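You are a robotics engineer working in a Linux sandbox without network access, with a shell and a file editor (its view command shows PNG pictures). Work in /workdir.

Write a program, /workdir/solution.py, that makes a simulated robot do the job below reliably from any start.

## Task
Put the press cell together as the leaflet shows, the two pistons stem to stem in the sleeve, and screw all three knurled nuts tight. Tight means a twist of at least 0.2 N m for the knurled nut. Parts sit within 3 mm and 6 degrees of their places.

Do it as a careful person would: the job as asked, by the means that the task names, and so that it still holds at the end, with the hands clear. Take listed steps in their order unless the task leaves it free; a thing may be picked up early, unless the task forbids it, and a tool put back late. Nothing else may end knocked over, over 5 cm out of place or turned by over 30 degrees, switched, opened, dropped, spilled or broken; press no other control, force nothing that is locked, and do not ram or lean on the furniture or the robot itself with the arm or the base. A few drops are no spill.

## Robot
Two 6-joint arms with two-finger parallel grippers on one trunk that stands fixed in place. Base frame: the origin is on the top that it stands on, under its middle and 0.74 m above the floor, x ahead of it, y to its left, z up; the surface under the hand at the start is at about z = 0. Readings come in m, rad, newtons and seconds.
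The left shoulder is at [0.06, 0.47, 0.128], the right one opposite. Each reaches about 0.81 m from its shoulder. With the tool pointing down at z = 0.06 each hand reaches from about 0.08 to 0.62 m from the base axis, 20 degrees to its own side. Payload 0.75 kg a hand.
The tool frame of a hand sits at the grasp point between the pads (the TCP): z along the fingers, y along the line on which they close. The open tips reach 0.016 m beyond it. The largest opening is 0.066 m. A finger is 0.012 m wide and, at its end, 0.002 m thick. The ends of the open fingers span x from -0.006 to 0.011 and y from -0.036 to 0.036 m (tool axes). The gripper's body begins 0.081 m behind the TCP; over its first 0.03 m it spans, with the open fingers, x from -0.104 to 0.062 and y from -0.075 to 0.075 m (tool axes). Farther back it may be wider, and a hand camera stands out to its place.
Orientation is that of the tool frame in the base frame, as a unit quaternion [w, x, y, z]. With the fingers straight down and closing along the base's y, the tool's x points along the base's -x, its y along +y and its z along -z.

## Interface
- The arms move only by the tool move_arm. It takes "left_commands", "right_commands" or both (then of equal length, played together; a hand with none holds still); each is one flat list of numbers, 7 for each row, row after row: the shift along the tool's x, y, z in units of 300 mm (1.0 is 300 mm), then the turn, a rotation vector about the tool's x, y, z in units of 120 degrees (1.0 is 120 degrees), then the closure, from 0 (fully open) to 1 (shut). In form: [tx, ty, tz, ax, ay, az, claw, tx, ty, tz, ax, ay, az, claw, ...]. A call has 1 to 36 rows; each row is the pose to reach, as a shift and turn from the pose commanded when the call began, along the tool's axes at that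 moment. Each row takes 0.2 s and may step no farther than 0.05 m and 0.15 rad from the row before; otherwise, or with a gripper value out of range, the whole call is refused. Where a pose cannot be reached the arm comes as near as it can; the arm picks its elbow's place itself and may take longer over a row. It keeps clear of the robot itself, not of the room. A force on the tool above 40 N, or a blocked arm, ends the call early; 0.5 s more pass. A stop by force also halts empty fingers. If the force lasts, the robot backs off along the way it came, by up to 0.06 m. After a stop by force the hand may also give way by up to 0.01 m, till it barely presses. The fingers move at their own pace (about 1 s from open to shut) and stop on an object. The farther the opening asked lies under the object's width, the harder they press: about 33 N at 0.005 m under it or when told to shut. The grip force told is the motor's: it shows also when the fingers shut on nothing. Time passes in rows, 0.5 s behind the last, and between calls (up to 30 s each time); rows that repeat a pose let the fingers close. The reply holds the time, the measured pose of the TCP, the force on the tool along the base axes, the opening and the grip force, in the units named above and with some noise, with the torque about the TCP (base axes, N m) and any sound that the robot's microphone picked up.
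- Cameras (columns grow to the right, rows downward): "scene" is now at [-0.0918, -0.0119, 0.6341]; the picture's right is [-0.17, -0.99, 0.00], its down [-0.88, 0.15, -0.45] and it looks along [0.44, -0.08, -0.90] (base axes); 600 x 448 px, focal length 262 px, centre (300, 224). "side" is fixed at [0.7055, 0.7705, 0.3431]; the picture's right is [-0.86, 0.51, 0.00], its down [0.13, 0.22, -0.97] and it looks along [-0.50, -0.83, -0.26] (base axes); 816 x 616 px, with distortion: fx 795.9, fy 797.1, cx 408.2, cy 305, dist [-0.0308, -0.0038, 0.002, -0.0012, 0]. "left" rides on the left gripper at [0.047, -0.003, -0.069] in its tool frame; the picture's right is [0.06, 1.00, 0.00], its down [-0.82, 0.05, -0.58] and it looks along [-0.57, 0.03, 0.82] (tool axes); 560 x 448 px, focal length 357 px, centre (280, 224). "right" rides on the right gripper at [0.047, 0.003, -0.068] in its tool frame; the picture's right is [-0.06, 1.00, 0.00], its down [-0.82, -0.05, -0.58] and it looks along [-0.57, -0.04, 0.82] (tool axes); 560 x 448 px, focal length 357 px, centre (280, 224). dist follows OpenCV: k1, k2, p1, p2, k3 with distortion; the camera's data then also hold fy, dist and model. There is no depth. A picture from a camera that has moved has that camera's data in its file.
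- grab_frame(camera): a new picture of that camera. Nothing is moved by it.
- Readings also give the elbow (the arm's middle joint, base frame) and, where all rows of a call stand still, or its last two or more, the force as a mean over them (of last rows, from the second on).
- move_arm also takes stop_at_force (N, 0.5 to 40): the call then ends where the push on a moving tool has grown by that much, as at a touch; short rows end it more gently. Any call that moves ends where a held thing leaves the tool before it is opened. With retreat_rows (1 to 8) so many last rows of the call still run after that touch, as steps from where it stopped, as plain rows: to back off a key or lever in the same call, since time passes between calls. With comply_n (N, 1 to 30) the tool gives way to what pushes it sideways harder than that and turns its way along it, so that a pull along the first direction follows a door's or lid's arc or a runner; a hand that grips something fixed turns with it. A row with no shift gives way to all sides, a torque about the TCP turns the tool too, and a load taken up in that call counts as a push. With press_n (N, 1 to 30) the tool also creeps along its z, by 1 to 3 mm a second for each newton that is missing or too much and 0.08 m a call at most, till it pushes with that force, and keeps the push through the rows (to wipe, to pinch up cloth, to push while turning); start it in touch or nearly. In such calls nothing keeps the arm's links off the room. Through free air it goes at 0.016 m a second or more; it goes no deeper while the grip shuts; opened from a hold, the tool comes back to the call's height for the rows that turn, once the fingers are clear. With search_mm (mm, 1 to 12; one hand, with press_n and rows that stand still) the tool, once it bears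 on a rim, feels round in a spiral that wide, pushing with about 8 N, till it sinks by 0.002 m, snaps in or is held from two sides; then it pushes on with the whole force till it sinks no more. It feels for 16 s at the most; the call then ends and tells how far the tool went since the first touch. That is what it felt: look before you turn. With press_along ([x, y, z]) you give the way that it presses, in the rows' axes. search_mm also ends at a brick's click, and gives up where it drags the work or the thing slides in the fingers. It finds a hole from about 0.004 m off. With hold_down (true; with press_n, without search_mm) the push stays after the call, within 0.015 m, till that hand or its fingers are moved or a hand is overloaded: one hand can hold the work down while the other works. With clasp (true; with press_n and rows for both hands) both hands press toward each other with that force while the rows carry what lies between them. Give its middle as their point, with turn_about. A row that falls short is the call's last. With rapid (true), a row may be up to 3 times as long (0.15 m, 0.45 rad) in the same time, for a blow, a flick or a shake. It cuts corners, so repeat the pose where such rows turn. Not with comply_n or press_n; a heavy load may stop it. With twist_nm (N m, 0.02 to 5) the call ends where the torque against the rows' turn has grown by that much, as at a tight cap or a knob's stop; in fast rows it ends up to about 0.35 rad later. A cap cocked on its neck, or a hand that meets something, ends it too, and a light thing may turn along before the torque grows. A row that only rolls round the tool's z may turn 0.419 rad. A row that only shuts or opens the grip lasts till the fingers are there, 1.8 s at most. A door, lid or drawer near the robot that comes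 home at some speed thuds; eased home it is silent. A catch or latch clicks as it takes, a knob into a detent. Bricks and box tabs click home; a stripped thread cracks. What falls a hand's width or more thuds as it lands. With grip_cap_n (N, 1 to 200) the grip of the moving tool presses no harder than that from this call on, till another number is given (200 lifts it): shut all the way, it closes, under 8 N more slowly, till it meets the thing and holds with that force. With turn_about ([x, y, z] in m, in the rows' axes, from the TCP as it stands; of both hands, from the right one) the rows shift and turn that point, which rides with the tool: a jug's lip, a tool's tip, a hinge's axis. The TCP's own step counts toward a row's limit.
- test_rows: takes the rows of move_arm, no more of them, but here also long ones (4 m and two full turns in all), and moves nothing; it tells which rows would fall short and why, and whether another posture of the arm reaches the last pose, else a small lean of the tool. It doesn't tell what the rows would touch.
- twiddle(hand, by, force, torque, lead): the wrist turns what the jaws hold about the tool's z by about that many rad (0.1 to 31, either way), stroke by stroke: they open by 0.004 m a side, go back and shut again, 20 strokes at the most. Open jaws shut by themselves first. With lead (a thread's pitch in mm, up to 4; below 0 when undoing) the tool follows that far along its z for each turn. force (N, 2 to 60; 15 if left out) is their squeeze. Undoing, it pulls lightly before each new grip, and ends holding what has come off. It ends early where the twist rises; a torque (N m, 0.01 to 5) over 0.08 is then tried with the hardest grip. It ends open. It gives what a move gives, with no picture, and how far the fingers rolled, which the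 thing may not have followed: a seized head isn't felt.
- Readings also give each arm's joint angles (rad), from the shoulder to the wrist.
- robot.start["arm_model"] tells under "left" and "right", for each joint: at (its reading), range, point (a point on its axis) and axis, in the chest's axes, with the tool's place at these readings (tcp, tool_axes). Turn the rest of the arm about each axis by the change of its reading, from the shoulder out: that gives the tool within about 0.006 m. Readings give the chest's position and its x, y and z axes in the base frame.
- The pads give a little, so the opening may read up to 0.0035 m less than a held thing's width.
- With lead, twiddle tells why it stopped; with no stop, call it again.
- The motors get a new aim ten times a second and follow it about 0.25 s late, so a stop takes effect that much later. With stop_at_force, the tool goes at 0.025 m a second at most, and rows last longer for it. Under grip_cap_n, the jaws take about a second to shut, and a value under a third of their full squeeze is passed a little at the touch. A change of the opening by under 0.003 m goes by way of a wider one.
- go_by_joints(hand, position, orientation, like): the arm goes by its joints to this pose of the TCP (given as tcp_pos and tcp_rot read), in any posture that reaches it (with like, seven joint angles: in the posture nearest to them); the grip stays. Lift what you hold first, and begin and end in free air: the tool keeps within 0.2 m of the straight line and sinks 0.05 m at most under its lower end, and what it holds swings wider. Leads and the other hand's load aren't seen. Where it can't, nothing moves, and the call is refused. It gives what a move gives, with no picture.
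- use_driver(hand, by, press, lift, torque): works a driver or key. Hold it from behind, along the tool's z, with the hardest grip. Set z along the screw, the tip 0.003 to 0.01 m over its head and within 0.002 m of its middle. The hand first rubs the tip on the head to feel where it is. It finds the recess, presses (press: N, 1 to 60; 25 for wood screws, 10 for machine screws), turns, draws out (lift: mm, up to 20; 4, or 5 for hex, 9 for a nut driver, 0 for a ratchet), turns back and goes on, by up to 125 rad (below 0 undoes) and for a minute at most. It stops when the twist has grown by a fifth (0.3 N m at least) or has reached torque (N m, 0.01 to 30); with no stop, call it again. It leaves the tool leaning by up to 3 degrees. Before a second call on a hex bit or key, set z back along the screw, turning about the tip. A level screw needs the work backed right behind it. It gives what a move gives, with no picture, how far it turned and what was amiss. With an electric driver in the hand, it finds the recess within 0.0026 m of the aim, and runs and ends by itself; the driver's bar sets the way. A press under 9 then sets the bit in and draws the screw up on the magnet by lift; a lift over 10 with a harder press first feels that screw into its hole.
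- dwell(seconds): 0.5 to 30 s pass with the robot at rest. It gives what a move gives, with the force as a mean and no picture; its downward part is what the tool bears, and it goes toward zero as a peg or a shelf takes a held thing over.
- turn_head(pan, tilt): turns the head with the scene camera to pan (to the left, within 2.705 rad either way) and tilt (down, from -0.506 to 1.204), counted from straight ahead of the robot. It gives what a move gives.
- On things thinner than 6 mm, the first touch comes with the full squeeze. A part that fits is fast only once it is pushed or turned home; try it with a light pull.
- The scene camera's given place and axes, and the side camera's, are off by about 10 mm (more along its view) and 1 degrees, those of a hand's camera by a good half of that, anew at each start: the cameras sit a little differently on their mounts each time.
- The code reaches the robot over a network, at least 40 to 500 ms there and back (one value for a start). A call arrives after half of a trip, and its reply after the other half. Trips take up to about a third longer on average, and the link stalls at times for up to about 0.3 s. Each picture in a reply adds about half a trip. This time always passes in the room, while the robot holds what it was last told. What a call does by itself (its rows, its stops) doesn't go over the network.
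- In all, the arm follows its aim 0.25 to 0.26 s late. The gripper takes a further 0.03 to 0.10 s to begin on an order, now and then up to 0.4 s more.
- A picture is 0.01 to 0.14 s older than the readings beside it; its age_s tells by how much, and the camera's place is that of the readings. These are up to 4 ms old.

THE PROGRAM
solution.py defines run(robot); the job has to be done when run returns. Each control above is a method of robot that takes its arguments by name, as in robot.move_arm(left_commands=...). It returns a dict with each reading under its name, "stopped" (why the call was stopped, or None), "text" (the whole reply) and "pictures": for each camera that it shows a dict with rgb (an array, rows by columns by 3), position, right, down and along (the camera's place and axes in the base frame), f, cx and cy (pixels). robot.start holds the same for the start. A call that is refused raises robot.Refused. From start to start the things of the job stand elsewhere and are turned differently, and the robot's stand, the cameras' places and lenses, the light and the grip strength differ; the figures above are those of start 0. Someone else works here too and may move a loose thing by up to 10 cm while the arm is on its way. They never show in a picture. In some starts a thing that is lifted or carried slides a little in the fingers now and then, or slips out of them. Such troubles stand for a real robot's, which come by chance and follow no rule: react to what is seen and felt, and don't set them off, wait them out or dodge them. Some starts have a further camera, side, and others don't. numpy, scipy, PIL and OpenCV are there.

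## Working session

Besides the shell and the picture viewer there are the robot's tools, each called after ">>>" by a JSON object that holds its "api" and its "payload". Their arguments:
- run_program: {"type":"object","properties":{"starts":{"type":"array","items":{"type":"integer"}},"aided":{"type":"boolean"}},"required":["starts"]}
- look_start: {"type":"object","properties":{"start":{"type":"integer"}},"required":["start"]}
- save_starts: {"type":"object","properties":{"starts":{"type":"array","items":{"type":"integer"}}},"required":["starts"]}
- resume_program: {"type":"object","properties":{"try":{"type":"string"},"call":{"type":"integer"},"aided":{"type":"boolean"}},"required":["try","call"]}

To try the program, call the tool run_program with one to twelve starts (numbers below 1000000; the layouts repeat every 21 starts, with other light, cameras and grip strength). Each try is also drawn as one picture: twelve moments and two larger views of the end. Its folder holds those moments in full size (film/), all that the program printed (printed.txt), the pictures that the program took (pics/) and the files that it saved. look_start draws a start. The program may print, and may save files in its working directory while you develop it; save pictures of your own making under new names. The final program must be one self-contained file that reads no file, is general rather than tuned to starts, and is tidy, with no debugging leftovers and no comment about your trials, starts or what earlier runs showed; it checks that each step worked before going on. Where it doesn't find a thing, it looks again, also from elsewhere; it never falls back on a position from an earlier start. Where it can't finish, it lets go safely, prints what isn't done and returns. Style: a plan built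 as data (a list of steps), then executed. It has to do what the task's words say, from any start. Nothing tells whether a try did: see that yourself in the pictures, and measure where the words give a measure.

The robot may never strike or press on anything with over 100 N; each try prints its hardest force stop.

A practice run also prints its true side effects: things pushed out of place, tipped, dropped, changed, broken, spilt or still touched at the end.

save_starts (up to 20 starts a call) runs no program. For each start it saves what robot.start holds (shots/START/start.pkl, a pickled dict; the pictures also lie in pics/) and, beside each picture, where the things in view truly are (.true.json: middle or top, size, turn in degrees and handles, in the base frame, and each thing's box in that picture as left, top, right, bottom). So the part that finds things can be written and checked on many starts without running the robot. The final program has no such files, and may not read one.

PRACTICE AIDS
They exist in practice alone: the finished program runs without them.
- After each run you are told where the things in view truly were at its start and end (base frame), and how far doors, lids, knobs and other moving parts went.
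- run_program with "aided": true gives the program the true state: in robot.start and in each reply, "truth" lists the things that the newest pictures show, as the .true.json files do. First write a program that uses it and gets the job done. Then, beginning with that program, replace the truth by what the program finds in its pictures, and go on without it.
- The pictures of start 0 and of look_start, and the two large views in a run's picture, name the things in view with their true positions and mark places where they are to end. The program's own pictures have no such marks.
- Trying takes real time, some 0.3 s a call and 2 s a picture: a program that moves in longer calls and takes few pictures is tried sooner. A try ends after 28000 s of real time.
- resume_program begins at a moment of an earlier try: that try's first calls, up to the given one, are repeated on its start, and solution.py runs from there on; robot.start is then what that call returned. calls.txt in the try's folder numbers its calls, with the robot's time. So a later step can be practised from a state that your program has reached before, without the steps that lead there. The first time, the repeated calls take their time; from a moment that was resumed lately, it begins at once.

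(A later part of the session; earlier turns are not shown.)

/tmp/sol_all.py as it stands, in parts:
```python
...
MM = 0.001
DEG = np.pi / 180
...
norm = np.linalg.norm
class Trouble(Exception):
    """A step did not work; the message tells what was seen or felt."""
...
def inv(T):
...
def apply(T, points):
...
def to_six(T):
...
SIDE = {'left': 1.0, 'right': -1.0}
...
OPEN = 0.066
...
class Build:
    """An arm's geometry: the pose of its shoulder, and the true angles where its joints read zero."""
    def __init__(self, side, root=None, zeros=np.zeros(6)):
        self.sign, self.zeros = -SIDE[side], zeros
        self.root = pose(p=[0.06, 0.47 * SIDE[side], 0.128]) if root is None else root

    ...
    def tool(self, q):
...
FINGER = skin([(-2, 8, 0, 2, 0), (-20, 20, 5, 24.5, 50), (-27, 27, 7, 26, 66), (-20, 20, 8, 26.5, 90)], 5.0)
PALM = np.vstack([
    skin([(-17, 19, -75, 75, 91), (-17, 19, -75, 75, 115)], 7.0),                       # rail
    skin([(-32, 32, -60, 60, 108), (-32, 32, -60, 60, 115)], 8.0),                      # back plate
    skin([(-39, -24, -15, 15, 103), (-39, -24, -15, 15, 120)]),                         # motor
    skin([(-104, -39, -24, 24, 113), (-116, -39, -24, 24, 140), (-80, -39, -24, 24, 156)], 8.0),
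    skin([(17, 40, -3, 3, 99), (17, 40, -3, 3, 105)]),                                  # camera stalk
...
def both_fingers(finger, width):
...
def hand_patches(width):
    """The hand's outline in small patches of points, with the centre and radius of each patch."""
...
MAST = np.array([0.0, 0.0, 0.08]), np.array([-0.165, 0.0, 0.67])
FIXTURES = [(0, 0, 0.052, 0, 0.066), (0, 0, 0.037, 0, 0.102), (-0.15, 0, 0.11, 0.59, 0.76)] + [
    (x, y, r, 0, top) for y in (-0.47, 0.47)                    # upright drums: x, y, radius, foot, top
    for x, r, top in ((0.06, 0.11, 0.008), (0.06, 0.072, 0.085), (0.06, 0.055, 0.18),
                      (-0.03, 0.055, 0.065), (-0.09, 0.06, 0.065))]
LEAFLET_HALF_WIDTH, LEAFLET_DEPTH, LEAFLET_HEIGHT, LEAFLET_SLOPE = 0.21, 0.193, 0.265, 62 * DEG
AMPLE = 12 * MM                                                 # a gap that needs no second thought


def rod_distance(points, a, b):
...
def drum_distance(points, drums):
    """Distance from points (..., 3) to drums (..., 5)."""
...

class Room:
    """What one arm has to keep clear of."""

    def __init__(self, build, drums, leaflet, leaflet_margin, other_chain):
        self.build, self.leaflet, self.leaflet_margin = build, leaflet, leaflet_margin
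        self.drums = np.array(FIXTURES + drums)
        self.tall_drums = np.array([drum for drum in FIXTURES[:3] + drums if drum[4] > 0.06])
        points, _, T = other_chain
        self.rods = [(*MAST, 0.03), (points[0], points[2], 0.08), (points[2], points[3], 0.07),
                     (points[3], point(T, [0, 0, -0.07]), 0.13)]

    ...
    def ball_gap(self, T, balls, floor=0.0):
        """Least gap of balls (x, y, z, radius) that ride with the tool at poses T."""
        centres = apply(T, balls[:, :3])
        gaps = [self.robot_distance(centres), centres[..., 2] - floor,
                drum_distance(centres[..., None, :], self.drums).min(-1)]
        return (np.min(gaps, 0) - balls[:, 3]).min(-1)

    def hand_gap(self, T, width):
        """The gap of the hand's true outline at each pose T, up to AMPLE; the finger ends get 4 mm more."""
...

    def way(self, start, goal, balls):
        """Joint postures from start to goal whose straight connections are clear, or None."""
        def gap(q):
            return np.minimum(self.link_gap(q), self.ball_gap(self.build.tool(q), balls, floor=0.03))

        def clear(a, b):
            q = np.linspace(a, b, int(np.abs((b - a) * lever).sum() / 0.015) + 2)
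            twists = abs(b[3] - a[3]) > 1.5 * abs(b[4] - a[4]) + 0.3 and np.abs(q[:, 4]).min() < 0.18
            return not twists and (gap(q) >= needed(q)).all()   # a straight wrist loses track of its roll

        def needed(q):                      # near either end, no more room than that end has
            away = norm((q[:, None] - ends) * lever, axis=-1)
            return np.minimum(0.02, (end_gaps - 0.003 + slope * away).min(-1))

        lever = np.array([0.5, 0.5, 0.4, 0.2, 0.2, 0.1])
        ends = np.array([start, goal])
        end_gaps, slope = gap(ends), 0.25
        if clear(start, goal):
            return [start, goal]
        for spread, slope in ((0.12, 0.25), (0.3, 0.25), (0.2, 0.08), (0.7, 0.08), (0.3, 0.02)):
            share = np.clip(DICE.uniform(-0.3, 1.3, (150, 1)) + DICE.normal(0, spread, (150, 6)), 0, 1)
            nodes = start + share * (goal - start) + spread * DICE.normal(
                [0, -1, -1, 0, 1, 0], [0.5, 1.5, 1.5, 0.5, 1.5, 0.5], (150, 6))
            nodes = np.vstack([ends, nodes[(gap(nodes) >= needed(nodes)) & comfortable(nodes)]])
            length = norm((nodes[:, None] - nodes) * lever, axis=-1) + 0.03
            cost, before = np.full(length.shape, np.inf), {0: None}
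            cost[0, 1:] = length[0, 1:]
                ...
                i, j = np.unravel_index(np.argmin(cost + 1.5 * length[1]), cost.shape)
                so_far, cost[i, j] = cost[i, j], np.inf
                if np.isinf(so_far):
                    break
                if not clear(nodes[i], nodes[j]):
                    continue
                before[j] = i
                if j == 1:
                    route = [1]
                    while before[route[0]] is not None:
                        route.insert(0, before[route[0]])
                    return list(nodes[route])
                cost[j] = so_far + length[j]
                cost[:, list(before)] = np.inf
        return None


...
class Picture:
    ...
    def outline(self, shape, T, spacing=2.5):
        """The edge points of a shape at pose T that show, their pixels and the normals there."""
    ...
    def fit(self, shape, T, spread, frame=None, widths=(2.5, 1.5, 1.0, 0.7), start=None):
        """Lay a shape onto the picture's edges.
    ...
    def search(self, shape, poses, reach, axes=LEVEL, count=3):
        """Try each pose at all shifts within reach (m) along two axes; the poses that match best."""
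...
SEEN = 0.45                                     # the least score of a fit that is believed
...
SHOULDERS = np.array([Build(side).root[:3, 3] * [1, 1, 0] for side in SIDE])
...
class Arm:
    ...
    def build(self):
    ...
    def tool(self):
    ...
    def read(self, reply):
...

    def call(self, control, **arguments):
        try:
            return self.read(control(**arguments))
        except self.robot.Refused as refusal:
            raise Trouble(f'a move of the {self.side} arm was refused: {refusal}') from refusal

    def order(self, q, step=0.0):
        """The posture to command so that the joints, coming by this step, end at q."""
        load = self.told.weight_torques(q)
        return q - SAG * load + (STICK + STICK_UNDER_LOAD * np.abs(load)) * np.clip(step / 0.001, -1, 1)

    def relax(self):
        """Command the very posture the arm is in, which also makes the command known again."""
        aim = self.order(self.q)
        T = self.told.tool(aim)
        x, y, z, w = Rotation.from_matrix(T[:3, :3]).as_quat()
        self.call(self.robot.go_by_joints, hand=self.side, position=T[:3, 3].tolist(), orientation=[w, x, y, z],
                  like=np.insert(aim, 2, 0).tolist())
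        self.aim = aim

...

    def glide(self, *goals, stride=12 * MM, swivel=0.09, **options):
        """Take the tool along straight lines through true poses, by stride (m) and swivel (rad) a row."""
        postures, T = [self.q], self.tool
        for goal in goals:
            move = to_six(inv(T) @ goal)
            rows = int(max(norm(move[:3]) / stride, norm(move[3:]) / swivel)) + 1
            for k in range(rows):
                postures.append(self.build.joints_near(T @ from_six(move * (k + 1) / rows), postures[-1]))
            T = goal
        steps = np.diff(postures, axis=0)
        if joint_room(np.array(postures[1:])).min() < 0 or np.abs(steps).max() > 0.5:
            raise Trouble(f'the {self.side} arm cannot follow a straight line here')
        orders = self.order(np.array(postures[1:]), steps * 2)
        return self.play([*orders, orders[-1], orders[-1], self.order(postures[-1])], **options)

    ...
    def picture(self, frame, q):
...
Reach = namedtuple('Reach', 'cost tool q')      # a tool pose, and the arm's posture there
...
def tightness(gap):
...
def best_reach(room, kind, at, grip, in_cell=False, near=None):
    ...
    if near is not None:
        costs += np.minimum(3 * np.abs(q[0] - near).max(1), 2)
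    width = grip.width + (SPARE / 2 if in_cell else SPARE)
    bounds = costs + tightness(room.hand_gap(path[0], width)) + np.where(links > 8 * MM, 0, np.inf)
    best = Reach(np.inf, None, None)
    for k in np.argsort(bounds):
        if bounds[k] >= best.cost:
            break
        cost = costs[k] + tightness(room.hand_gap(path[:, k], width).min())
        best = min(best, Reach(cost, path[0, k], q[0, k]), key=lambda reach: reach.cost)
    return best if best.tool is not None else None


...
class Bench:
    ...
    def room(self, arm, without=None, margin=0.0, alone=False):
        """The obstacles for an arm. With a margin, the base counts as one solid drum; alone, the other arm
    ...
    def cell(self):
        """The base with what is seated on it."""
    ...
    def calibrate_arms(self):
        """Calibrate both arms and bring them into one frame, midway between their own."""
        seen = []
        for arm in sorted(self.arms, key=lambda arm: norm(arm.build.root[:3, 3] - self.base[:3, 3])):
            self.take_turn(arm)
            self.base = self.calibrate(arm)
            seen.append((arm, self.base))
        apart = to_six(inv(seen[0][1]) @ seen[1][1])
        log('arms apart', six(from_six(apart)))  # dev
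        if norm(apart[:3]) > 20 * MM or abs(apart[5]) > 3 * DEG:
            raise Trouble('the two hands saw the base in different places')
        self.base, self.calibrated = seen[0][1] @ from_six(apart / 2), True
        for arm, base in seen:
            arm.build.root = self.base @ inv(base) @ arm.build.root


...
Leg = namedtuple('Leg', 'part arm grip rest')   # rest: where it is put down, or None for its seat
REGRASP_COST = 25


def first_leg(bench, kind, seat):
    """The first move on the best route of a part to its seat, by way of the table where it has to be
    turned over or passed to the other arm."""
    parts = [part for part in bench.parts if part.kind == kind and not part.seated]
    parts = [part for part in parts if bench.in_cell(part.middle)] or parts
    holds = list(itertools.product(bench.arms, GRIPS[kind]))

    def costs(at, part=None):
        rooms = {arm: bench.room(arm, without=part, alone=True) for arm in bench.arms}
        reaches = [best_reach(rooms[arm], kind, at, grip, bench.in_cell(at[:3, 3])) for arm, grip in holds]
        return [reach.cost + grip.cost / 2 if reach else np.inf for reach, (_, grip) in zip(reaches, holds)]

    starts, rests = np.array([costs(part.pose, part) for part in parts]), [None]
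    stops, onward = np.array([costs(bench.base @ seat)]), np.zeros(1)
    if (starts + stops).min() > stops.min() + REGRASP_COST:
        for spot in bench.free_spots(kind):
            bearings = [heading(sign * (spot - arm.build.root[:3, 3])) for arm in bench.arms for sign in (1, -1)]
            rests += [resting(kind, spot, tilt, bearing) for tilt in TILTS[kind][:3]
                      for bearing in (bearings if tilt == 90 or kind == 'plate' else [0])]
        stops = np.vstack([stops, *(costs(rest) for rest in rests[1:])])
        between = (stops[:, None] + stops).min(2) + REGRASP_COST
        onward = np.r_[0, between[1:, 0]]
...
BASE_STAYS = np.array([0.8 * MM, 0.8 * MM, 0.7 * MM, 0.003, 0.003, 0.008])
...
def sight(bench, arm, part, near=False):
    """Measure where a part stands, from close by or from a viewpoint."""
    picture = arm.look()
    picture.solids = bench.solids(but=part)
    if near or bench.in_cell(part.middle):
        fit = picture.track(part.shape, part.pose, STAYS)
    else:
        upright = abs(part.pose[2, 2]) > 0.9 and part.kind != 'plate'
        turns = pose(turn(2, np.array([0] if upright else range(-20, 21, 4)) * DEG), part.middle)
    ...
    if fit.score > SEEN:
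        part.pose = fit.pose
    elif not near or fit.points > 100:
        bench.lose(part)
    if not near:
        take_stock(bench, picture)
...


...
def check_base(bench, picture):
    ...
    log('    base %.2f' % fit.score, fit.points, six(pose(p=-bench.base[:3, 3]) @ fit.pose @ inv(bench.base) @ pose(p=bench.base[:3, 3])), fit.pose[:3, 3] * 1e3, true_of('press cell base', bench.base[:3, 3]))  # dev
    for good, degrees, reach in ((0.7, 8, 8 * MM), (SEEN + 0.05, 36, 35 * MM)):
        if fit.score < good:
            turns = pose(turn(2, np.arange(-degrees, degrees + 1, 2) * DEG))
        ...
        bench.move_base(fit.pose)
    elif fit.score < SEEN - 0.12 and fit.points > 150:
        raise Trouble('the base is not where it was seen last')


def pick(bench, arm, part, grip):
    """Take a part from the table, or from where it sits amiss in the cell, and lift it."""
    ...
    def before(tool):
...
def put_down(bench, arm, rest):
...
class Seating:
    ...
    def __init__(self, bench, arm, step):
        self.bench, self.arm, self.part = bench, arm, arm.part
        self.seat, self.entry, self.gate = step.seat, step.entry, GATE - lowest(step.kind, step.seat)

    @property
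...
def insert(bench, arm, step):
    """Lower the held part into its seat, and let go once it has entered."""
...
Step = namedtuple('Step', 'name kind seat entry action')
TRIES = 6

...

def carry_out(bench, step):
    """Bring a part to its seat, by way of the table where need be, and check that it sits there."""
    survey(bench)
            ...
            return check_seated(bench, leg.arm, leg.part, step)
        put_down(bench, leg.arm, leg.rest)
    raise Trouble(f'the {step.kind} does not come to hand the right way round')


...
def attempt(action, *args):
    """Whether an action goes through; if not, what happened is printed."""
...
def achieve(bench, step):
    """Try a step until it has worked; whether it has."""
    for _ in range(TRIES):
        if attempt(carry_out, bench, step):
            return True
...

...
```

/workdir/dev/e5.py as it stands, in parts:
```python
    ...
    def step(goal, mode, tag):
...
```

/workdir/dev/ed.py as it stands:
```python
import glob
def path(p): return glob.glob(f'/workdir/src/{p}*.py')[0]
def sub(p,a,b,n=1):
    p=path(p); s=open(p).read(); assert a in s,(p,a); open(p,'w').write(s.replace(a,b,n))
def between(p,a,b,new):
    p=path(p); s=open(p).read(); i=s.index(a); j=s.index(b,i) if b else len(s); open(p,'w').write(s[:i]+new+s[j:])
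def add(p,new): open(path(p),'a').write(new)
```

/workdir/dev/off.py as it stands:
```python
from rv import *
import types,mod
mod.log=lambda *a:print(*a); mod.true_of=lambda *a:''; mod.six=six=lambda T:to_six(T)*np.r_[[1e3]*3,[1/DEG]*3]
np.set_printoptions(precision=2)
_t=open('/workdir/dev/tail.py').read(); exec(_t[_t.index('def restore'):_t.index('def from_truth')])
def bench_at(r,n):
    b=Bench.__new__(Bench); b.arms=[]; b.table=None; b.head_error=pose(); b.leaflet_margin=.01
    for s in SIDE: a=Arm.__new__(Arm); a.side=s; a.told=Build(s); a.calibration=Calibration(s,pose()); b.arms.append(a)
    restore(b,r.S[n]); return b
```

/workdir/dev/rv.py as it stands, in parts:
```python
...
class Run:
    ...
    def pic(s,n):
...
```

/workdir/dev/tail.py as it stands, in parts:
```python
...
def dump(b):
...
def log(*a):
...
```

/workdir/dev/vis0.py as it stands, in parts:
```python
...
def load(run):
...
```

```bash
cd /workdir/dev; cat > t1.py <<'E'
from off import *
import re,collections
out=pickle.load(open('/workdir/runs/029_start0/probe.pkl','rb'))
FX=np.array(FIXTURES); FI=both_fingers(FINGER,.046); pts=np.vstack([PALM,FI])
rows=[]; free=[]
for side,P,t in out:
    m=re.search(r"\(row (\d+): ([^;]*); short by ([\d.]+)",t)
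    B=Build(side)
    if not m: free+=[(side,q) for q in P[-9:]]; continue
    if 'body' not in m[2]: print(m[2],end='|'); continue
    k=int(m[1])-1; Ta,Tb=B.tool(P[k-1]),B.tool(P[k]); sh=1-min(1,float(m[3])/norm(Ta[:3,3]-Tb[:3,3])); q=P[k-1]+sh*(P[k]-P[k-1]); T=B.tool(q)
    free+=[(side,q) for q in P[-9:k]]
    W=apply(T,pts); D=np.c_[drum_distance(W[:,None],FX),rod_distance(W,*MAST)-.03]; i,j=np.unravel_index(D.argmin(),D.shape)
    rows.append((D.min()*1e3,j,pts[i]*1e3,(W[i]-(np.r_[FX[j,:2],0] if j<13 else 0))*1e3,len(P)-k,side,q))
pickle.dump((rows,free),open('probe2.pkl','wb'))
np.set_printoptions(precision=0)
for grp in ((0,1,13),(3,4,5,6,7,8,9,10,11,12)):
    R=sorted([r for r in rows if r[1] in grp],key=lambda r:-r[0]); print(len(R),np.percentile([r[0] for r in R],[0,25,50,75,90,100]))
    for r in R[:22]+R[22::12]: print('%.0f'%r[0],*r[1:5])
E
timeout 100 python3 t1.py | cut -c1-300
```

```text
joint 6 at its end (1 is at the shoulder)|joint 6 at its end (1 is at the shoulder)|joint 6 at its end (1 is at the shoulder)|joint 6 at its end (1 is at the shoulder)|joint 6 at its end (1 is at the shoulder)|joint 6 at its end (1 is at the shoulder)|joint 6 at its end (1 is at the shoulder)|joint 
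44 13 [ 19. -75. -74.] [-52. -74. 296.] 21
12 0 [-7. 32.  2.] [ 47. -43.  57.] 2
11 0 [-9. 34. -3.] [ 59. -20.  50.] 2
10 0 [-20.  48. -34.] [-28. -55.  52.] 2
10 0 [ -7. -32.   2.] [ 53. -32.  43.] 2
9 0 [-20.  48. -34.] [-59.  14.  55.] 2
9 0 [-20. -48. -34.] [-42.  44.  64.] 2
9 0 [-20. -48. -34.] [-16. -58.  56.] 2
8 0 [ 20. -48. -34.] [60. -4. 64.] 2
8 0 [ 15.  38. -13.] [47. 37. 58.] 1
8 0 [ -2. -25.  16.] [59. -8. 16.] 1
8 0 [-11. -36.  -8.] [ 31. -51.  33.] 1
8 0 [ 13. -34.  -3.] [ 35. -48.  54.] 2
7 0 [ 19.  45. -28.] [ 52. -28.  53.] 2
7 0 [ 20.  48. -34.] [ 48. -34.  58.] 2
7 0 [-2. 25. 16.] [39. 44. 31.] 2
7 0 [-20.  48. -34.] [  8. -58.  63.] 1
6 0 [-18.  45. -28.] [-18. -56.  65.] 1
6 0 [-10. -48. -34.] [57. -9. 68.] 2
5 0 [ 19. -45. -28.] [57. -4. 52.] 1
5 0 [ 20.  48. -34.] [57.  1. 64.] 2
5 0 [12. 32.  2.] [54. 20. 24.] 2
5 0 [-20.  48. -34.] [ 13. -55.  64.] 1
3 0 [ 25. -49. -46.] [-30. -47.  65.] 1
2 0 [-18.  45. -28.] [54. -5. 65.] 1
2 1 [ 15.  38. -13.] [-12. -36. 103.] 1
1 0 [-15. -41. -19.] [-12. -51.  65.] 1
-1 0 [ 20.  48. -34.] [ 37. -36.  63.] 1
-2 0 [ 20.  48. -34.] [49.  7. 63.] 1
-4 1 [  8. -23.  16.] [33.  0. 75.] 1
-6 0 [-2. 23. 16.] [36. 28.  9.] 1
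225 [-4. 17. 28. 37. 42. 54.]
54 9 [ -2. -25.  16.] [117.  47.  91.] 7
51 9 [14. 36. -8.] [104. -64.  96.] 6
51 8 [  8. -25.  16.] [126.  62.  49.] 6
50 4 [  5. -48. -34.] [116.  35.  95.] 6
48 4 [-7. 32.  2.] [  59. -104.   93.] 5
47 3 [  8. -25.  16.] [ 80. 100.  51.] 6
47 10 [ 19.  75. -74.] [ 86.  55. 122.] 5
47 8 [-2. 25. 16.] [129.  60.  42.] 7
46 9 [ 20. -48. -34.] [101.  58.  98.] 6
46 6 [  8. -25.  16.] [18. 98. 75.] 6
46 4 [ -5.  75. -74.] [101. -61.  90.] 7
46 5 [-116.   24. -124.] [ 88.  48. 175.] 6
45 3 [  8. -25.  16.] [138. -50.  35.] 7
45 9 [ 16. -41. -19.] [-24. 113.  93.] 5
44 4 [-13. -38. -13.] [ 50. 105.  87.] 6
44 4 [ 19. -75. -98.] [84. 80. 74.] 5
43 10 [ 19. -75. -74.] [ 91.  37. 150.] 6
43 9 [  1.  75. -74.] [111.  24.  95.] 7
43 4 [-17. -75. -80.] [ 69. -92.  86.] 5
43 9 [-17.  75. -98.] [105.  45.  93.] 5
43 4 [-15. -41. -19.] [113.   0.  96.] 5
42 3 [ 13. -34.  -3.] [119.  87.  26.] 6
42 5 [-17. -75. -74.] [ 97.  -9. 134.] 5
40 4 [ 19. -75. -98.] [-51.  96. 100.] 6
38 10 [-17. -75. -98.] [ 89. -28. 149.] 4
37 9 [ 13. -75. -74.] [104.   1. 102.] 6
35 3 [-2. 25. 16.] [139. -27.  23.] 6
33 4 [  7. -75. -74.] [-44.  91. 101.] 5
31 9 [ 19. -75. -74.] [  2. 100.  99.] 5
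29 3 [10. 30.  7.] [-15. 137.  16.] 4
27 7 [ 60.   9. -80.] [-49.  57.  87.] 8
25 8 [ 8. 25. 16.] [ 76. 108.  19.] 5
23 12 [ 20.  48. -34.] [ 13. -81.  70.] 6
20 8 [  8. -25.  16.] [128.  20.  13.] 3
18 3 [-2. 25. 16.] [107.  51.  24.] 4
15 12 [ 62.   9. -84.] [ -4. -75.  58.] 3
11 12 [-104.   24.  -96.] [-27. -63.  72.] 7
8 12 [ 19. -75. -98.] [-16.  66.  57.] 2
4 5 [ 10. -48. -34.] [ 32.  50. 178.] 1
```

```bash
cd /workdir/dev; cat > t1.py <<'E'
from off import *
rows,free=pickle.load(open('probe2.pkl','rb'))
import glob
best=[]
for s in range(21):
    th={}
    for f in glob.glob(f'/workdir/shots/{s}/**/*.true.json',recursive=True):
        d=json.load(open(f)); d=d['things'] if isinstance(d,dict) else d
        for t in d: th[tuple(t['centre'])]=t['name']
    P=np.array([k for k,v in th.items() if v!='leaflet'])
    print(s,len(P),'arm %.0f'%(norm(P[:,None,:2]-SHOULDERS[:,:2],axis=2).min()*1e3),'mast %.0f'%(norm(P[:,:2],axis=1).min()*1e3),end=' | ')
print()
pts=np.vstack([PALM,both_fingers(FINGER,.046)])[::2]
for K in ([(0.06,0.125,0.21),(0.06,.148,.06),(-0.09,0.08,0.09)],[(0.06,0.12,0.2),(0.06,.145,.055),(-0.08,0.085,0.095)]):
    KO=np.array([(0,0,.06,0,.066),(0,0,.04,0,.102)]+[(x,y,r,0,top) for y in (-.47,.47) for x,r,top in K])
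    g=lambda side,q: drum_distance(apply(Build(side).tool(q),pts)[:,None],KO).min()*1e3
    G=np.array([g(r[5],r[6]) for r in rows]); print(np.sort(G)[-12:],np.percentile(G,[5,25,50,75]))
E
timeout 100 python3 t1.py | cut -c1-900
```

```text
0 11 arm 189 mast 85 | 1 11 arm 242 mast 105 | 2 11 arm 151 mast 174 | 3 11 arm 208 mast 96 | 4 11 arm 211 mast 118 | 5 11 arm 219 mast 137 | 6 11 arm 200 mast 185 | 7 11 arm 216 mast 107 | 8 11 arm 206 mast 194 | 9 11 arm 204 mast 150 | 10 11 arm 238 mast 102 | 11 11 arm 167 mast 99 | 12 11 arm 149 mast 128 | 13 11 arm 204 mast 139 | 14 11 arm 356 mast 218 | 15 11 arm 148 mast 109 | 16 11 arm 165 mast 161 | 17 11 arm 141 mast 169 | 18 11 arm 290 mast 118 | 19 11 arm 169 mast 192 | 20 11 arm 181 mast 234 | 
[  2.59   2.65   2.85   3.67   3.78   4.02   4.06   4.8    5.59  14.4   36.11 117.19] [-54.77 -25.08 -12.38  -3.76]
[  2.59   2.65   2.85   3.32   3.67   3.78   4.02   4.19   6.75  14.4   36.11 117.19] [-49.55 -20.47  -9.58  -3.66]
```

```bash
cd /workdir/dev; cat > t1.py <<'E'
from off import *
rows,free=pickle.load(open('probe2.pkl','rb'))
import glob
for s in range(21):
    th={}
    for f in glob.glob(f'/workdir/shots/{s}/**/*.true.json',recursive=True):
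        d=json.load(open(f)); d=d['things'] if isinstance(d,dict) else d
        for t in d: th[tuple(t['centre'])]=t['name']
    for k,v in th.items():
        for S in SHOULDERS:
            if norm((k-S)[:2])<.185: print(s,v[-6:],((k-S)*1e3).round(),'L' if S[1]>0 else 'R',end=' | ')
print()
pts=np.vstack([PALM,both_fingers(FINGER,.046)])
W=np.vstack([apply(Build(s).tool(q),pts)-Build(s).root[:3,3]*[1,1,0] for s,q in free+[r[5:7] for r in rows]])*1e3
W[:,1]=abs(W[:,1]); W=W[(abs(W[:,0])<250)&(W[:,1]<170)]
print('    ',*['%3d'%y for y in range(0,170,10)])
for x in range(170,-240,-10):
    m=W[abs(W[:,0]-x)<5]; print('%4d'%x,*['%3d'%m[abs(m[:,1]-y)<5,2].min() if (abs(m[:,1]-y)<5).any() else '  .' for y in range(0,170,10)])
E
timeout 100 python3 t1.py | cut -c1-900
```

```text
2 ed nut [139.  58.   9.] R | 11 piston [ 87. 142.  18.] R | 12 piston [-23. 147.  18.] R | 15 sleeve [-13. 147.  20.] R | 15 jacket [ 72. 152.  15.] R | 16 piston [111. 122.  18.] R | 17 ng cup [ 85. 113.   6.] R | 19 piston [160.  54.  18.] R | 20 ed nut [181.  11.   9.] R | 
       0  10  20  30  40  50  60  70  80  90 100 110 120 130 140 150 160
 170  -1   3   4   0  -1   3   1   0   0   3  -1  -1   3   1   1   1   2
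 160  13   3   0   0  -1   3   3   0   2  -1  -1   5   1   5   2   2   1
 150  13   3   0   1  -1   3   1   0   3   2   3   1   4   2   0   0   8
 140  13   7   1   0   0   3   0   2   3   2   1   1   1   0   0   8   1
 130  13   7  10   9   5   2   1   8   5   9   5  -1  -1   0   2   4   1
 120  39  32  12   5   3   1   4   7   5   4  -1  -1   0   2   4   1   3
 110  57  53  32   8  11   2  16   5   4   1  -1   2   2   1   1   3   3
 100  89  88  57  88  91  25   9   5   1   4  10   7   6   1   3   3   0
  90  89  89  88  88  91  91  88  20   4  10  10  12   3   3   3   5   0
  80  89  89  89  91  91  91  90  85  70  10  15  15   9   4  10   5   5
  70 102  94  89  91  92  91  91  94  88  22  15  13  10   8   5   6   7
  60 122 114 109 103  91  93 103  96  91  65  12  10  11   8   7  11  10
  50 138 117 144 109  97 104 104  96  91  81  23   8   8   8  10  10   5
  40 187 149 154 114 124 115 109 108  92  82  12  10  10  10  12   9   2
  30 207 199 174 174 117 116 109 112 103  81  47  31  13   9   8   8   9
  20 214 213 201 198 171 127 129 108  96  92  72  11   8   8  12  12   6
  10 219 214 207 201 190 161 139 108  92  92  92  26  15  15  14   9   4
   0 220 219 211 211 182 152 113 103  92  92  92  48  10  10  10   6   5
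 -10 220 219 219 194 179 142 128 116 102 102  94  12  10  13   5   5   5
 -20 221 219 219 219 175 134 119 111 111 105  94  10   1   5   1   1   1
 -30 222 213 213 176 139 126 120 114 108 105  94   5   1   1   1   1   4
 -40 218 213 202 151 139 135 124 114  97 100  95  24   7   5   3   1   0
 -50 165 163 165 130 134 138 128 103  92  92  29  25   6   5   6   7   0
 -60 141 129 119 120 119 132 137  97  96  93  12   9  13   5   5   5   5
 -70 117 123 103 103 119 112 127  99  88  28  15   6   5   0   1   5   9
 -80 112 127 108 103 103 112 114  89  56  28  16  13  -2  -2  -2   1   1
 -90 112 112 122 103 103 112 110  86  59  11  11  13   9   1  -2  -2   0
-100 113 112 120 117 103 103  87  81  41  14   7   3   3   9   9   5  -2
-110 118 112 119 127 112 103  92  57  38  14   9   2   2   3  12   9   9
-120 128 112 112 123 127 107  94  39  23  23  12   9   2   2   3  21  11
-130 133 117 112 119 132 119  91  19  11  19  23  20   9   2   2  24   9
-140 138 122 112 100 128  96  96  14  11  11  15  19  22  15   6   0   2
-150 148 123 110  95 119 115  96  58  14  11   2   9  18  14  10  -1   0
-160 153 133 112  99 102  99  96  49  16  11  -1  -1   9  14  12   3  -1
-170 158 138 128 109 109  98  51   8  13  16   6  -1   0   9  16   3   2
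-180 171 101 101 116 103  57  20   5   3  11   8   2  -1   2   4   4   3
-190 105 101 101 107  96  66  15  15   3   6   7   8   2  -1   7   4   6
-200 108 101 101   8   5  12   7  15   3   6   7   6   6   2   8   7   4
-210   . 101  99   5   3   7   6  14   5   3   9   7   3   3   5   8   3
-220  75 101  47  17   3   9   6  11  15   3   9   7   3   3   3   7   8
-230  38   7   7  24   3   4   1   8   8   3   6  12   7   7  10   7   8
```

```bash
cd /workdir/dev; cat > t1.py <<'E'
from off import *
import re
mod.log=lambda *a:None
for name in ('027_start7','027_start8','027_start12','027_start14','027_start0'):
    r=Run(name); out=[]
    for line in open(r.dir+'/dev.txt'):
        m=re.match(r'\[(\d+) \d+s\]     base (\d\.\d+) (\d+)',line)
        if not m: continue
        n=int(m[1]); b=bench_at(r,n-1); p=r.pic(n); p.solids=[(q.shape,q.pose) for q in bench_at(r,n).parts if not q.seated]
        f=p.fit(b.cell(),b.base,BASE_STAYS)
        s=np.array([1e-3,1e-3,1e-3/0.044]); W=f.weight[np.ix_([0,1,5],[0,1,5])]*np.outer(s,s)
        pts=p.outline(b.cell(),b.base)[0]
        e=np.linalg.eigvalsh(W)
        out.append((n,r.L[n]['by'][-4:-1],f.points,f.score,e[0],e[0]/max(e[2],1e-9),(pts[:,2].min()*1e3 if len(pts) else 0)))
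    print(name,len(out))
    for o in sorted(out,key=lambda o:o[5])[:11]: print('  ',o[0],o[1],o[2],'%.2f e0 %.0f ratio %.3f zmin %.0f'%o[3:])
E
timeout 300 python3 t1.py | cut -c1-200
```

```text
027_start7 8
   155 ['arrive', 'measure', 'check_hold'] 175 0.57 e0 8 ratio 0.005 zmin 105
   237 ['arrive', 'measure', 'check_hold'] 173 0.54 e0 13 ratio 0.009 zmin 108
   123 ['arrive', 'measure', 'check_hold'] 142 0.56 e0 13 ratio 0.011 zmin 111
   95 ['arrive', 'measure', 'check_hold'] 134 0.61 e0 15 ratio 0.012 zmin 111
   187 ['arrive', 'measure', 'check_hold'] 129 0.57 e0 15 ratio 0.013 zmin 113
   73 ['arrive', 'measure', 'check_hold'] 273 0.63 e0 48 ratio 0.021 zmin 88
   75 ['line_up', 'measure', 'check_hold'] 414 0.65 e0 519 ratio 0.082 zmin 11
   82 ['attempt', 'carry_out', 'check_seated'] 531 0.72 e0 127 ratio 0.147 zmin 3
027_start8 54
   114 ['arrive', 'measure', 'check_hold'] 142 0.50 e0 18 ratio 0.014 zmin 112
   91 ['arrive', 'measure', 'check_hold'] 307 0.53 e0 57 ratio 0.022 zmin 89
   93 ['line_up', 'measure', 'check_hold'] 426 0.56 e0 350 ratio 0.031 zmin 13
   399 ['screw', 'run_down', 'regrip'] 254 0.47 e0 75 ratio 0.037 zmin 13
   116 ['line_up', 'measure', 'check_hold'] 723 0.62 e0 668 ratio 0.059 zmin 14
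   463 ['screw', 'tighten', 'regrip'] 203 0.74 e0 172 ratio 0.084 zmin 13
   438 ['screw', 'run_down', 'regrip'] 204 0.77 e0 156 ratio 0.084 zmin 13
   430 ['screw', 'run_down', 'regrip'] 194 0.78 e0 159 ratio 0.085 zmin 13
   414 ['screw', 'run_down', 'regrip'] 188 0.79 e0 150 ratio 0.086 zmin 13
   422 ['screw', 'run_down', 'regrip'] 214 0.77 e0 156 ratio 0.086 zmin 13
   407 ['screw', 'run_down', 'regrip'] 206 0.77 e0 164 ratio 0.092 zmin 13
027_start12 61
   179 ['arrive', 'measure', 'check_hold'] 198 0.58 e0 11 ratio 0.007 zmin 105
   181 ['line_up', 'measure', 'check_hold'] 784 0.65 e0 506 ratio 0.044 zmin 14
   204 ['arrive', 'measure', 'check_hold'] 202 0.72 e0 77 ratio 0.059 zmin 78
   231 ['arrive', 'measure', 'check_hold'] 620 0.71 e0 189 ratio 0.083 zmin 13
   390 ['screw', 'run_down', 'regrip'] 230 0.43 e0 109 ratio 0.091 zmin 13
   165 ['attempt', 'carry_out', 'check_seated'] 457 0.81 e0 55 ratio 0.108 zmin 3
   423 ['screw', 'run_down', 'regrip'] 224 0.49 e0 139 ratio 0.120 zmin 13
   206 ['line_up', 'measure', 'check_hold'] 446 0.73 e0 1062 ratio 0.128 zmin 13
   292 ['attempt', 'carry_out', 'check_seated'] 731 0.72 e0 125 ratio 0.137 zmin 3
   600 ['arrive', 'measure', 'check_hold'] 489 0.70 e0 355 ratio 0.141 zmin 13
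   397 ['screw', 'run_down', 'regrip'] 226 0.75 e0 179 ratio 0.141 zmin 13
027_start14 54
   99 ['arrive', 'measure', 'check_hold'] 117 0.64 e0 12 ratio 0.013 zmin 114
   77 ['arrive', 'measure', 'check_hold'] 223 0.80 e0 26 ratio 0.015 zmin 90
   321 ['screw', 'run_down', 'regrip'] 218 0.45 e0 52 ratio 0.039 zmin 13
   79 ['line_up', 'measure', 'check_hold'] 448 0.68 e0 420 ratio 0.049 zmin 8
   306 ['screw', 'run_down', 'regrip'] 224 0.68 e0 110 ratio 0.071 zmin 13
   313 ['screw', 'run_down', 'regrip'] 219 0.58 e0 105 ratio 0.074 zmin 13
   101 ['line_up', 'measure', 'check_hold'] 692 0.62 e0 900 ratio 0.091 zmin 14
   291 ['screw', 'run_down', 'regrip'] 255 0.76 e0 168 ratio 0.112 zmin 13
   298 ['screw', 'run_down', 'regrip'] 257 0.67 e0 163 ratio 0.115 zmin 13
   276 ['line_up', 'measure', 'check_hold'] 254 0.76 e0 161 ratio 0.115 zmin 13
   86 ['attempt', 'carry_out', 'check_seated'] 498 0.79 e0 94 ratio 0.125 zmin 3
027_start0 52
   259 ['line_up', 'measure', 'check_hold'] 73 0.65 e0 0 ratio 0.000 zmin 13
   96 ['arrive', 'measure', 'check_hold'] 302 0.62 e0 31 ratio 0.009 zmin 94
   210 ['arrive', 'measure', 'check_hold'] 91 0.71 e0 19 ratio 0.025 zmin 111
   120 ['arrive', 'measure', 'check_hold'] 134 0.55 e0 29 ratio 0.025 zmin 110
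   98 ['line_up', 'measure', 'check_hold'] 313 0.61 e0 388 ratio 0.028 zmin 14
   212 ['line_up', 'measure', 'check_hold'] 439 0.60 e0 412 ratio 0.070 zmin 49
   122 ['line_up', 'measure', 'check_hold'] 662 0.51 e0 819 ratio 0.079 zmin 14
   529 ['arrive', 'measure', 'check_hold'] 320 0.74 e0 225 ratio 0.101 zmin 13
   257 ['arrive', 'measure', 'check_hold'] 59 0.66 e0 16 ratio 0.112 zmin 13
   105 ['attempt', 'carry_out', 'check_seated'] 611 0.74 e0 112 ratio 0.119 zmin 3
   436 ['screw', 'run_down', 'regrip'] 490 0.43 e0 311 ratio 0.122 zmin 13
```

```bash
cd /workdir; python3 - <<'E'
import json,glob,numpy as np
for f in sorted(glob.glob('runs/0[12]*/log.jsonl')):
  L=list(map(json.loads,open(f))); grip={}; prev=None; picks=0
  for i,l in enumerate(L):
    by=l.get('by',[])
    if 'pick' in by and 'fingers' in by: t0=l['time_s']; picks+=1; h='left' if 'left_commands' in l['kw'] else 'right'; p0=np.array(l[h+'_tcp_pos'])
    if l.get('stopped') and 'left the tool' in l['stopped'] and picks:
        print(f[5:-10],l['n'],'pick',picks,by[-6:-2],'dt %.1f'%(l['time_s']-t0),(np.array(l[h+'_tcp_pos'])-p0).round(3),l.get('heard'))
    if l['call']=='grab_frame' and l.get('truth'):
        b=[t for t in l['truth'] if t['name']=='press cell base']
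        if b:
            c=np.array(b[0]['centre'])
            if prev is not None and np.linalg.norm(c-prev)>.008: print(f[5:-10],l['n'],'BASE jumped',prev,c,by[-4:])
            prev=c
E
grep -l "not where it was seen" runs/02*/printed.txt | tr '\n' ' '; grep -h "not where it was seen" runs/02*/printed.txt | sort | uniq -c
```

```text
019_start3 367 pick 1 ['harness', 'body', 'stroke', 'spin'] dt 225.1 [0.023 0.33  0.116] None
023_start3 403 BASE jumped [ 0.269 -0.028  0.062] [ 0.266 -0.018  0.063] ['harness', 'body', 'st', 'look']
026_start12 271 pick 9 ['attempt', 'carry_out', 'pick', 'glide'] dt 2.2 [-0.     0.001  0.045] None
026_start8 280 pick 9 ['stand_back', 'park', 'travel', 'follow'] dt 9.9 [-0.237  0.509  0.043] None
027_start0 379 pick 11 ['attempt', 'carry_out', 'pick', 'glide'] dt 2.1 [-0.001  0.002  0.045] None
027_start11 185 pick 5 ['put_down', 'bring', 'travel', 'follow'] dt 7.3 [0.04  0.287 0.035] thud
027_start7 216 pick 6 ['arrive', 'bring', 'travel', 'follow'] dt 4.8 [0.024 0.103 0.15 ] None
027_start8 295 pick 9 ['put_down', 'bring', 'travel', 'follow'] dt 5.1 [-0.012  0.169  0.076] None
027_start9 168 pick 5 ['attempt', 'carry_out', 'pick', 'glide'] dt 2.3 [ 0.001 -0.     0.046] None
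runs/026_start1/printed.txt runs/027_start10/printed.txt runs/027_start11/printed.txt runs/027_start12/printed.txt runs/027_start8/printed.txt       2   the cup is not where it was seen last
      1   the piston is not where it was seen last
      1   the plate is not where it was seen last
      1   the sleeve is not where it was seen last
```

```bash
cd /workdir/dev; cat > p1.py <<'E'
from ed import *
# ---- arm calls
between('60','    def call(self','    def order(self','''    def call(self, control, aim, may_stop=False, **arguments):
        """Make a call that is to end with this posture commanded, and check that it does."""
        self.aim = None
        try:
            reply = self.read(control(**arguments))
        except self.robot.Refused as refusal:
            raise Trouble(f'a move of the {self.side} arm was refused: {refusal}') from refusal
        if reply['stopped']:
            if not may_stop:
                raise Trouble(f"the {self.side} arm was {reply['stopped']}")
        elif 'out of reach' in reply['text'] or np.abs(self.q - aim).max() > 0.2:
            raise Trouble(f'the {self.side} arm did not get to the posture asked for')
        else:
            self.aim = aim
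        return reply

''')
between('60','    def relax(self','    def glide(self','''    def step_to(self, q):
        """Go a short way by the joints, which also makes the command known again."""
        aim = self.order(q)
        T = self.told.tool(aim)
        x, y, z, w = Rotation.from_matrix(T[:3, :3]).as_quat()
        self.call(self.robot.go_by_joints, aim, hand=self.side, position=T[:3, 3].tolist(),
                  orientation=[w, x, y, z], like=np.insert(aim, 2, 0).tolist())

    def play(self, postures, opening=None, **options):
        """Send postures as rows; the reply of the last call."""
        if self.aim is None:
            self.step_to(self.q)
        if opening is not None:
            self.opening = opening
        for some in np.split(np.array(postures), range(36, len(postures), 36)):
            moves = to_six(inv(self.told.tool(self.aim)) @ self.told.tool(some))
            rows = np.c_[moves[:, :3] / 0.3, moves[:, 3:] / (120 * DEG), np.full(len(some), 1 - self.opening / OPEN)]
            reply = self.call(self.robot.move_arm, some[-1], 'twist_nm' in options,
                              **{f'{self.side}_commands': rows.ravel().tolist()}, **options)
            if reply['stopped']:
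                break
        return reply

    def follow(self, way, opening=None):
        """Go briskly through joint postures."""
        postures = [way[0]]
        for a, b in zip(way, way[1:]):
            if a[4] * b[4] < 0 or abs(a[4]) < BENT / 2:         # rows lose their way at a straight wrist
                self.play(self.order(np.array(postures)), opening)
                self.step_to(b)
                postures = [b]
            else:
                T = self.told.tool(np.linspace(a, b, 21))
                pace = norm(to_six(inv(T[:-1]) @ T[1:]).reshape(-1, 2, 3), axis=2).max(0) * 20
                rows = int(max(pace[0] / 0.04, pace[1] / 0.13, np.abs(b - a).max() / 0.2)) + 1
                postures += list(np.linspace(a, b, rows + 1)[1:])
        orders = self.order(np.array(postures))
        self.play([*orders, *[self.order(way[-1], way[-1] - way[-2])] * 2, orders[-1]], opening)

''')
sub('60','''    def call(self''','''    def call(self''')
sub('60','''        elif 'out of reach' in reply['text'] or np.abs(self.q - aim).max() > 0.2:
''','''        elif 'out of reach' in reply['text'] or np.abs(self.q - aim).max() > 0.2:
            log('SHORT', [v for k, v in reply.items() if 'out of reach' in k], self.q * 100, aim * 100)  # dev
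''')
# ---- room
sub('30','''LEAFLET_HALF_WIDTH, LEAFLET_DEPTH''','''BARRED = [(0, 0, 0.058, 0, 0.066)] + [                          # where the robot itself lets no hand go
    (x, y, r, 0, top) for y in (-0.47, 0.47)
    for x, r, top in ((0.06, 0.114, 0.1), (0.06, 0.08, 0.14), (0.06, 0.055, 0.22), (-0.05, 0.08, 0.105))]
LEAFLET_HALF_WIDTH, LEAFLET_DEPTH''')
sub('30','''no second thought
''','''no second thought
BENT = 0.2                                                      # rad by which a wrist is safely off straight
''')
sub('30','''class Room:''','''def stages(a, b):
    """The postures by which an arm goes from a to b: the wrist passes through straight on its own."""
    if a[4] * b[4] > 0 and abs(a[4]) > BENT / 2:
        return [b]
    if abs(a[4]) < BENT:
        return [np.r_[a[:4], BENT * np.sign(b[4]), a[5]], b]
    at = a + (b - a) * a[4] / (a[4] - b[4])
    return [np.r_[at[:4], BENT * np.sign(end[4]), at[5]] for end in (a, b)] + [b]


class Room:''')
sub('30','''        self.drums = np.array(FIXTURES + drums)
''','''        self.drums = np.array(FIXTURES + drums)
        self.wide_drums = np.array(FIXTURES + BARRED + drums)
''')
sub('30','''                drum_distance(centres[..., None, :], self.drums).min(-1)]
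        return (np.min(gaps, 0) - balls''','''                drum_distance(centres[..., None, :], self.wide_drums).min(-1)]
        return (np.min(gaps, 0) - balls''')
sub('30','''    def way(self''','''    def barred(self, q, width):
        """Whether the robot, which goes by its readings, would keep the hand from one of these postures."""
        patches, centres, radii = hand_patches(round(width, 3))
        T, drums = self.build.as_told().tool(q), np.array(BARRED)
        i, j, k = np.nonzero(drum_distance(apply(T, centres)[..., None, :], drums) < radii[:, None] + 3 * MM)
        return (drum_distance(apply(T[i], patches[j]), drums[k, None]) < 3 * MM).any()

    def way(self''')
between('30','        def clear(a, b):','        def needed','''        def clear(a, b):
            stops = [a, *stages(a, b)]
            q = np.vstack([np.linspace(u, v, int(np.abs((v - u) * lever).sum() / 0.015) + 2)
                           for u, v in zip(stops, stops[1:])])
            return (gap(q) >= needed(q)).all()

''')
sub('30','return [start, goal]','return [start, *stages(start, goal)]')
sub('30','''                    route = [1]
                    while before[route[0]] is not None:
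                        route.insert(0, before[route[0]])
                    return list(nodes[route])''','''                    route = []
                    while j:
                        route, j = stages(nodes[before[j]], nodes[j]) + route, before[j]
                    return [start, *route]''')
sub('10','''        self.sign, self.zeros = -SIDE[side], zeros
''','''        self.side, self.sign, self.zeros = side, -SIDE[side], zeros
''')
sub('30','self.build.as_told()','Build(self.build.side)')
# ---- both widths
sub('65','''        cost = costs[k] + tightness(room.hand_gap(path[:, k], width).min())
        best = min(best, Reach(cost, path[0, k], q[0, k]), key=lambda reach: reach.cost)
''','''        cost = costs[k] + tightness(min(room.hand_gap(path[:, k], each).min() for each in (width, grip.width)))
        if cost < best.cost and not room.barred(q[:, k], width):
            best = Reach(cost, path[0, k], q[0, k])
''')
# ---- calibration
sub('70',"norm(apart[:3]) > 20 * MM or abs(apart[5]) > 3 * DEG","norm(apart[:3]) > 40 * MM or abs(apart[5]) > 5 * DEG")
# ---- sight / base
sub('80','''    elif not near or fit.points > 100:''','''    elif not near or len(picture.outline(part.shape, part.pose)[0]) > 100:''')
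sub('80','''    for good, degrees, reach in ((0.7, 8, 8 * MM), (SEEN + 0.05, 36, 35 * MM)):
        if fit.score < good:''','''    heights = picture.outline(cell, base)[0][:, 2]
    for good, degrees, reach in ((0.7, 8, 8 * MM), (SEEN + 0.05, 36, 35 * MM)):
        if fit.score < good and (heights < 20 * MM).any():      # the studs alone do not tell where it has gone''')
sub('80',"elif fit.score < SEEN - 0.12 and fit.points > 150:","elif fit.score < SEEN - 0.12 and len(heights) > 150:")
# ---- failed legs
sub('75','''REGRASP_COST = 25
''','''REGRASP_COST = 25
FAILURE_COST = 4                                # for each time that a grip much like it has failed
''')
sub('75','''def first_leg(bench, kind, seat):''','''def alike(a, b):
    return a.width == b.width and norm(to_six(inv(a.hold) @ b.hold)[3:]) < 12 * DEG


def first_leg(bench, kind, seat, failed):''')
sub('75','''    starts, rests = np.array([costs(part.pose, part) for part in parts]), [None]
''','''    failures = np.array([sum(leg.arm is arm and alike(leg.grip, grip) for leg in failed) for arm, grip in holds])
    starts, rests = np.array([costs(part.pose, part) for part in parts]) + FAILURE_COST * failures**2, [None]
''')
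sub('90','''def carry_out(bench, step):
    """Bring a part to its seat, by way of the table where need be, and check that it sits there."""''','''def carry_out(bench, step, failed):
    """Bring a part to its seat, by way of the table where need be, and check that it sits there.
    A move that goes wrong is left on the list of failed ones."""''')
sub('90','''step.kind, step.seat)
        pick(''','''step.kind, step.seat, failed)
        failed.append(leg)
        pick(''')
sub('90','''        put_down(bench, leg.arm, leg.rest)
''','''        put_down(bench, leg.arm, leg.rest)
        failed.pop()
''')
sub('90','''    for _ in range(TRIES):
        if attempt(carry_out, bench, step):''','''    failed = []
    for _ in range(TRIES):
        if attempt(carry_out, bench, step, failed):''')
sub('90','TRIES = 6','TRIES = 8')
E
python3 p1.py; grep -n "relax\|openings" ../src/*; cat lay.py; cat mod.py
```

```text
from dv import *
KIND={'insulating cup':'cup','cell piston':'piston','pellet sleeve':'sleeve','steel jacket':'jacket','three-armed top plate':'plate','knurled nut':'nut'}
def things(n):
    out=[]
    for f in sorted(glob.glob(f'/workdir/shots/{n}/pics/*.true.json')):
        for t in json.load(open(f))['things']:
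            if not any(t['centre']==o['centre'] for o in out): out.append(t)
    return out
def layout(th):
    parts=[]; B=None; LF=pose(turn(2,89*DEG),[-.17,-.043,0])@pose(p=[0,-.0965,0])
    for t in th:
        T=pose(turn(2,t.get('yaw',0)*DEG),[*t['centre'][:2],0])
        if t['name']=='press cell base': B=T
        elif t['name']=='leaflet': LF=T@pose(p=[0,-.0965,0])
        elif t['name'] in KIND:
            k=KIND[t['name']]
            if k=='plate': T=T@pose(p=[0,-.0102,0])
            parts.append(Part(k,T@upside_down(k) if t['tilt']>90 else T))
    return B,LF,parts
import os; os.environ["OMP_NUM_THREADS"]=os.environ["OPENBLAS_NUM_THREADS"]="1"
import glob
_src=''.join(open(f).read() for f in sorted(glob.glob('/workdir/src/[0-9]*.py')))
open('/tmp/sol_all.py','w').write(_src)
exec(compile(_src,'/tmp/sol_all.py','exec'))
np.set_printoptions(suppress=True,linewidth=200,precision=4)
```

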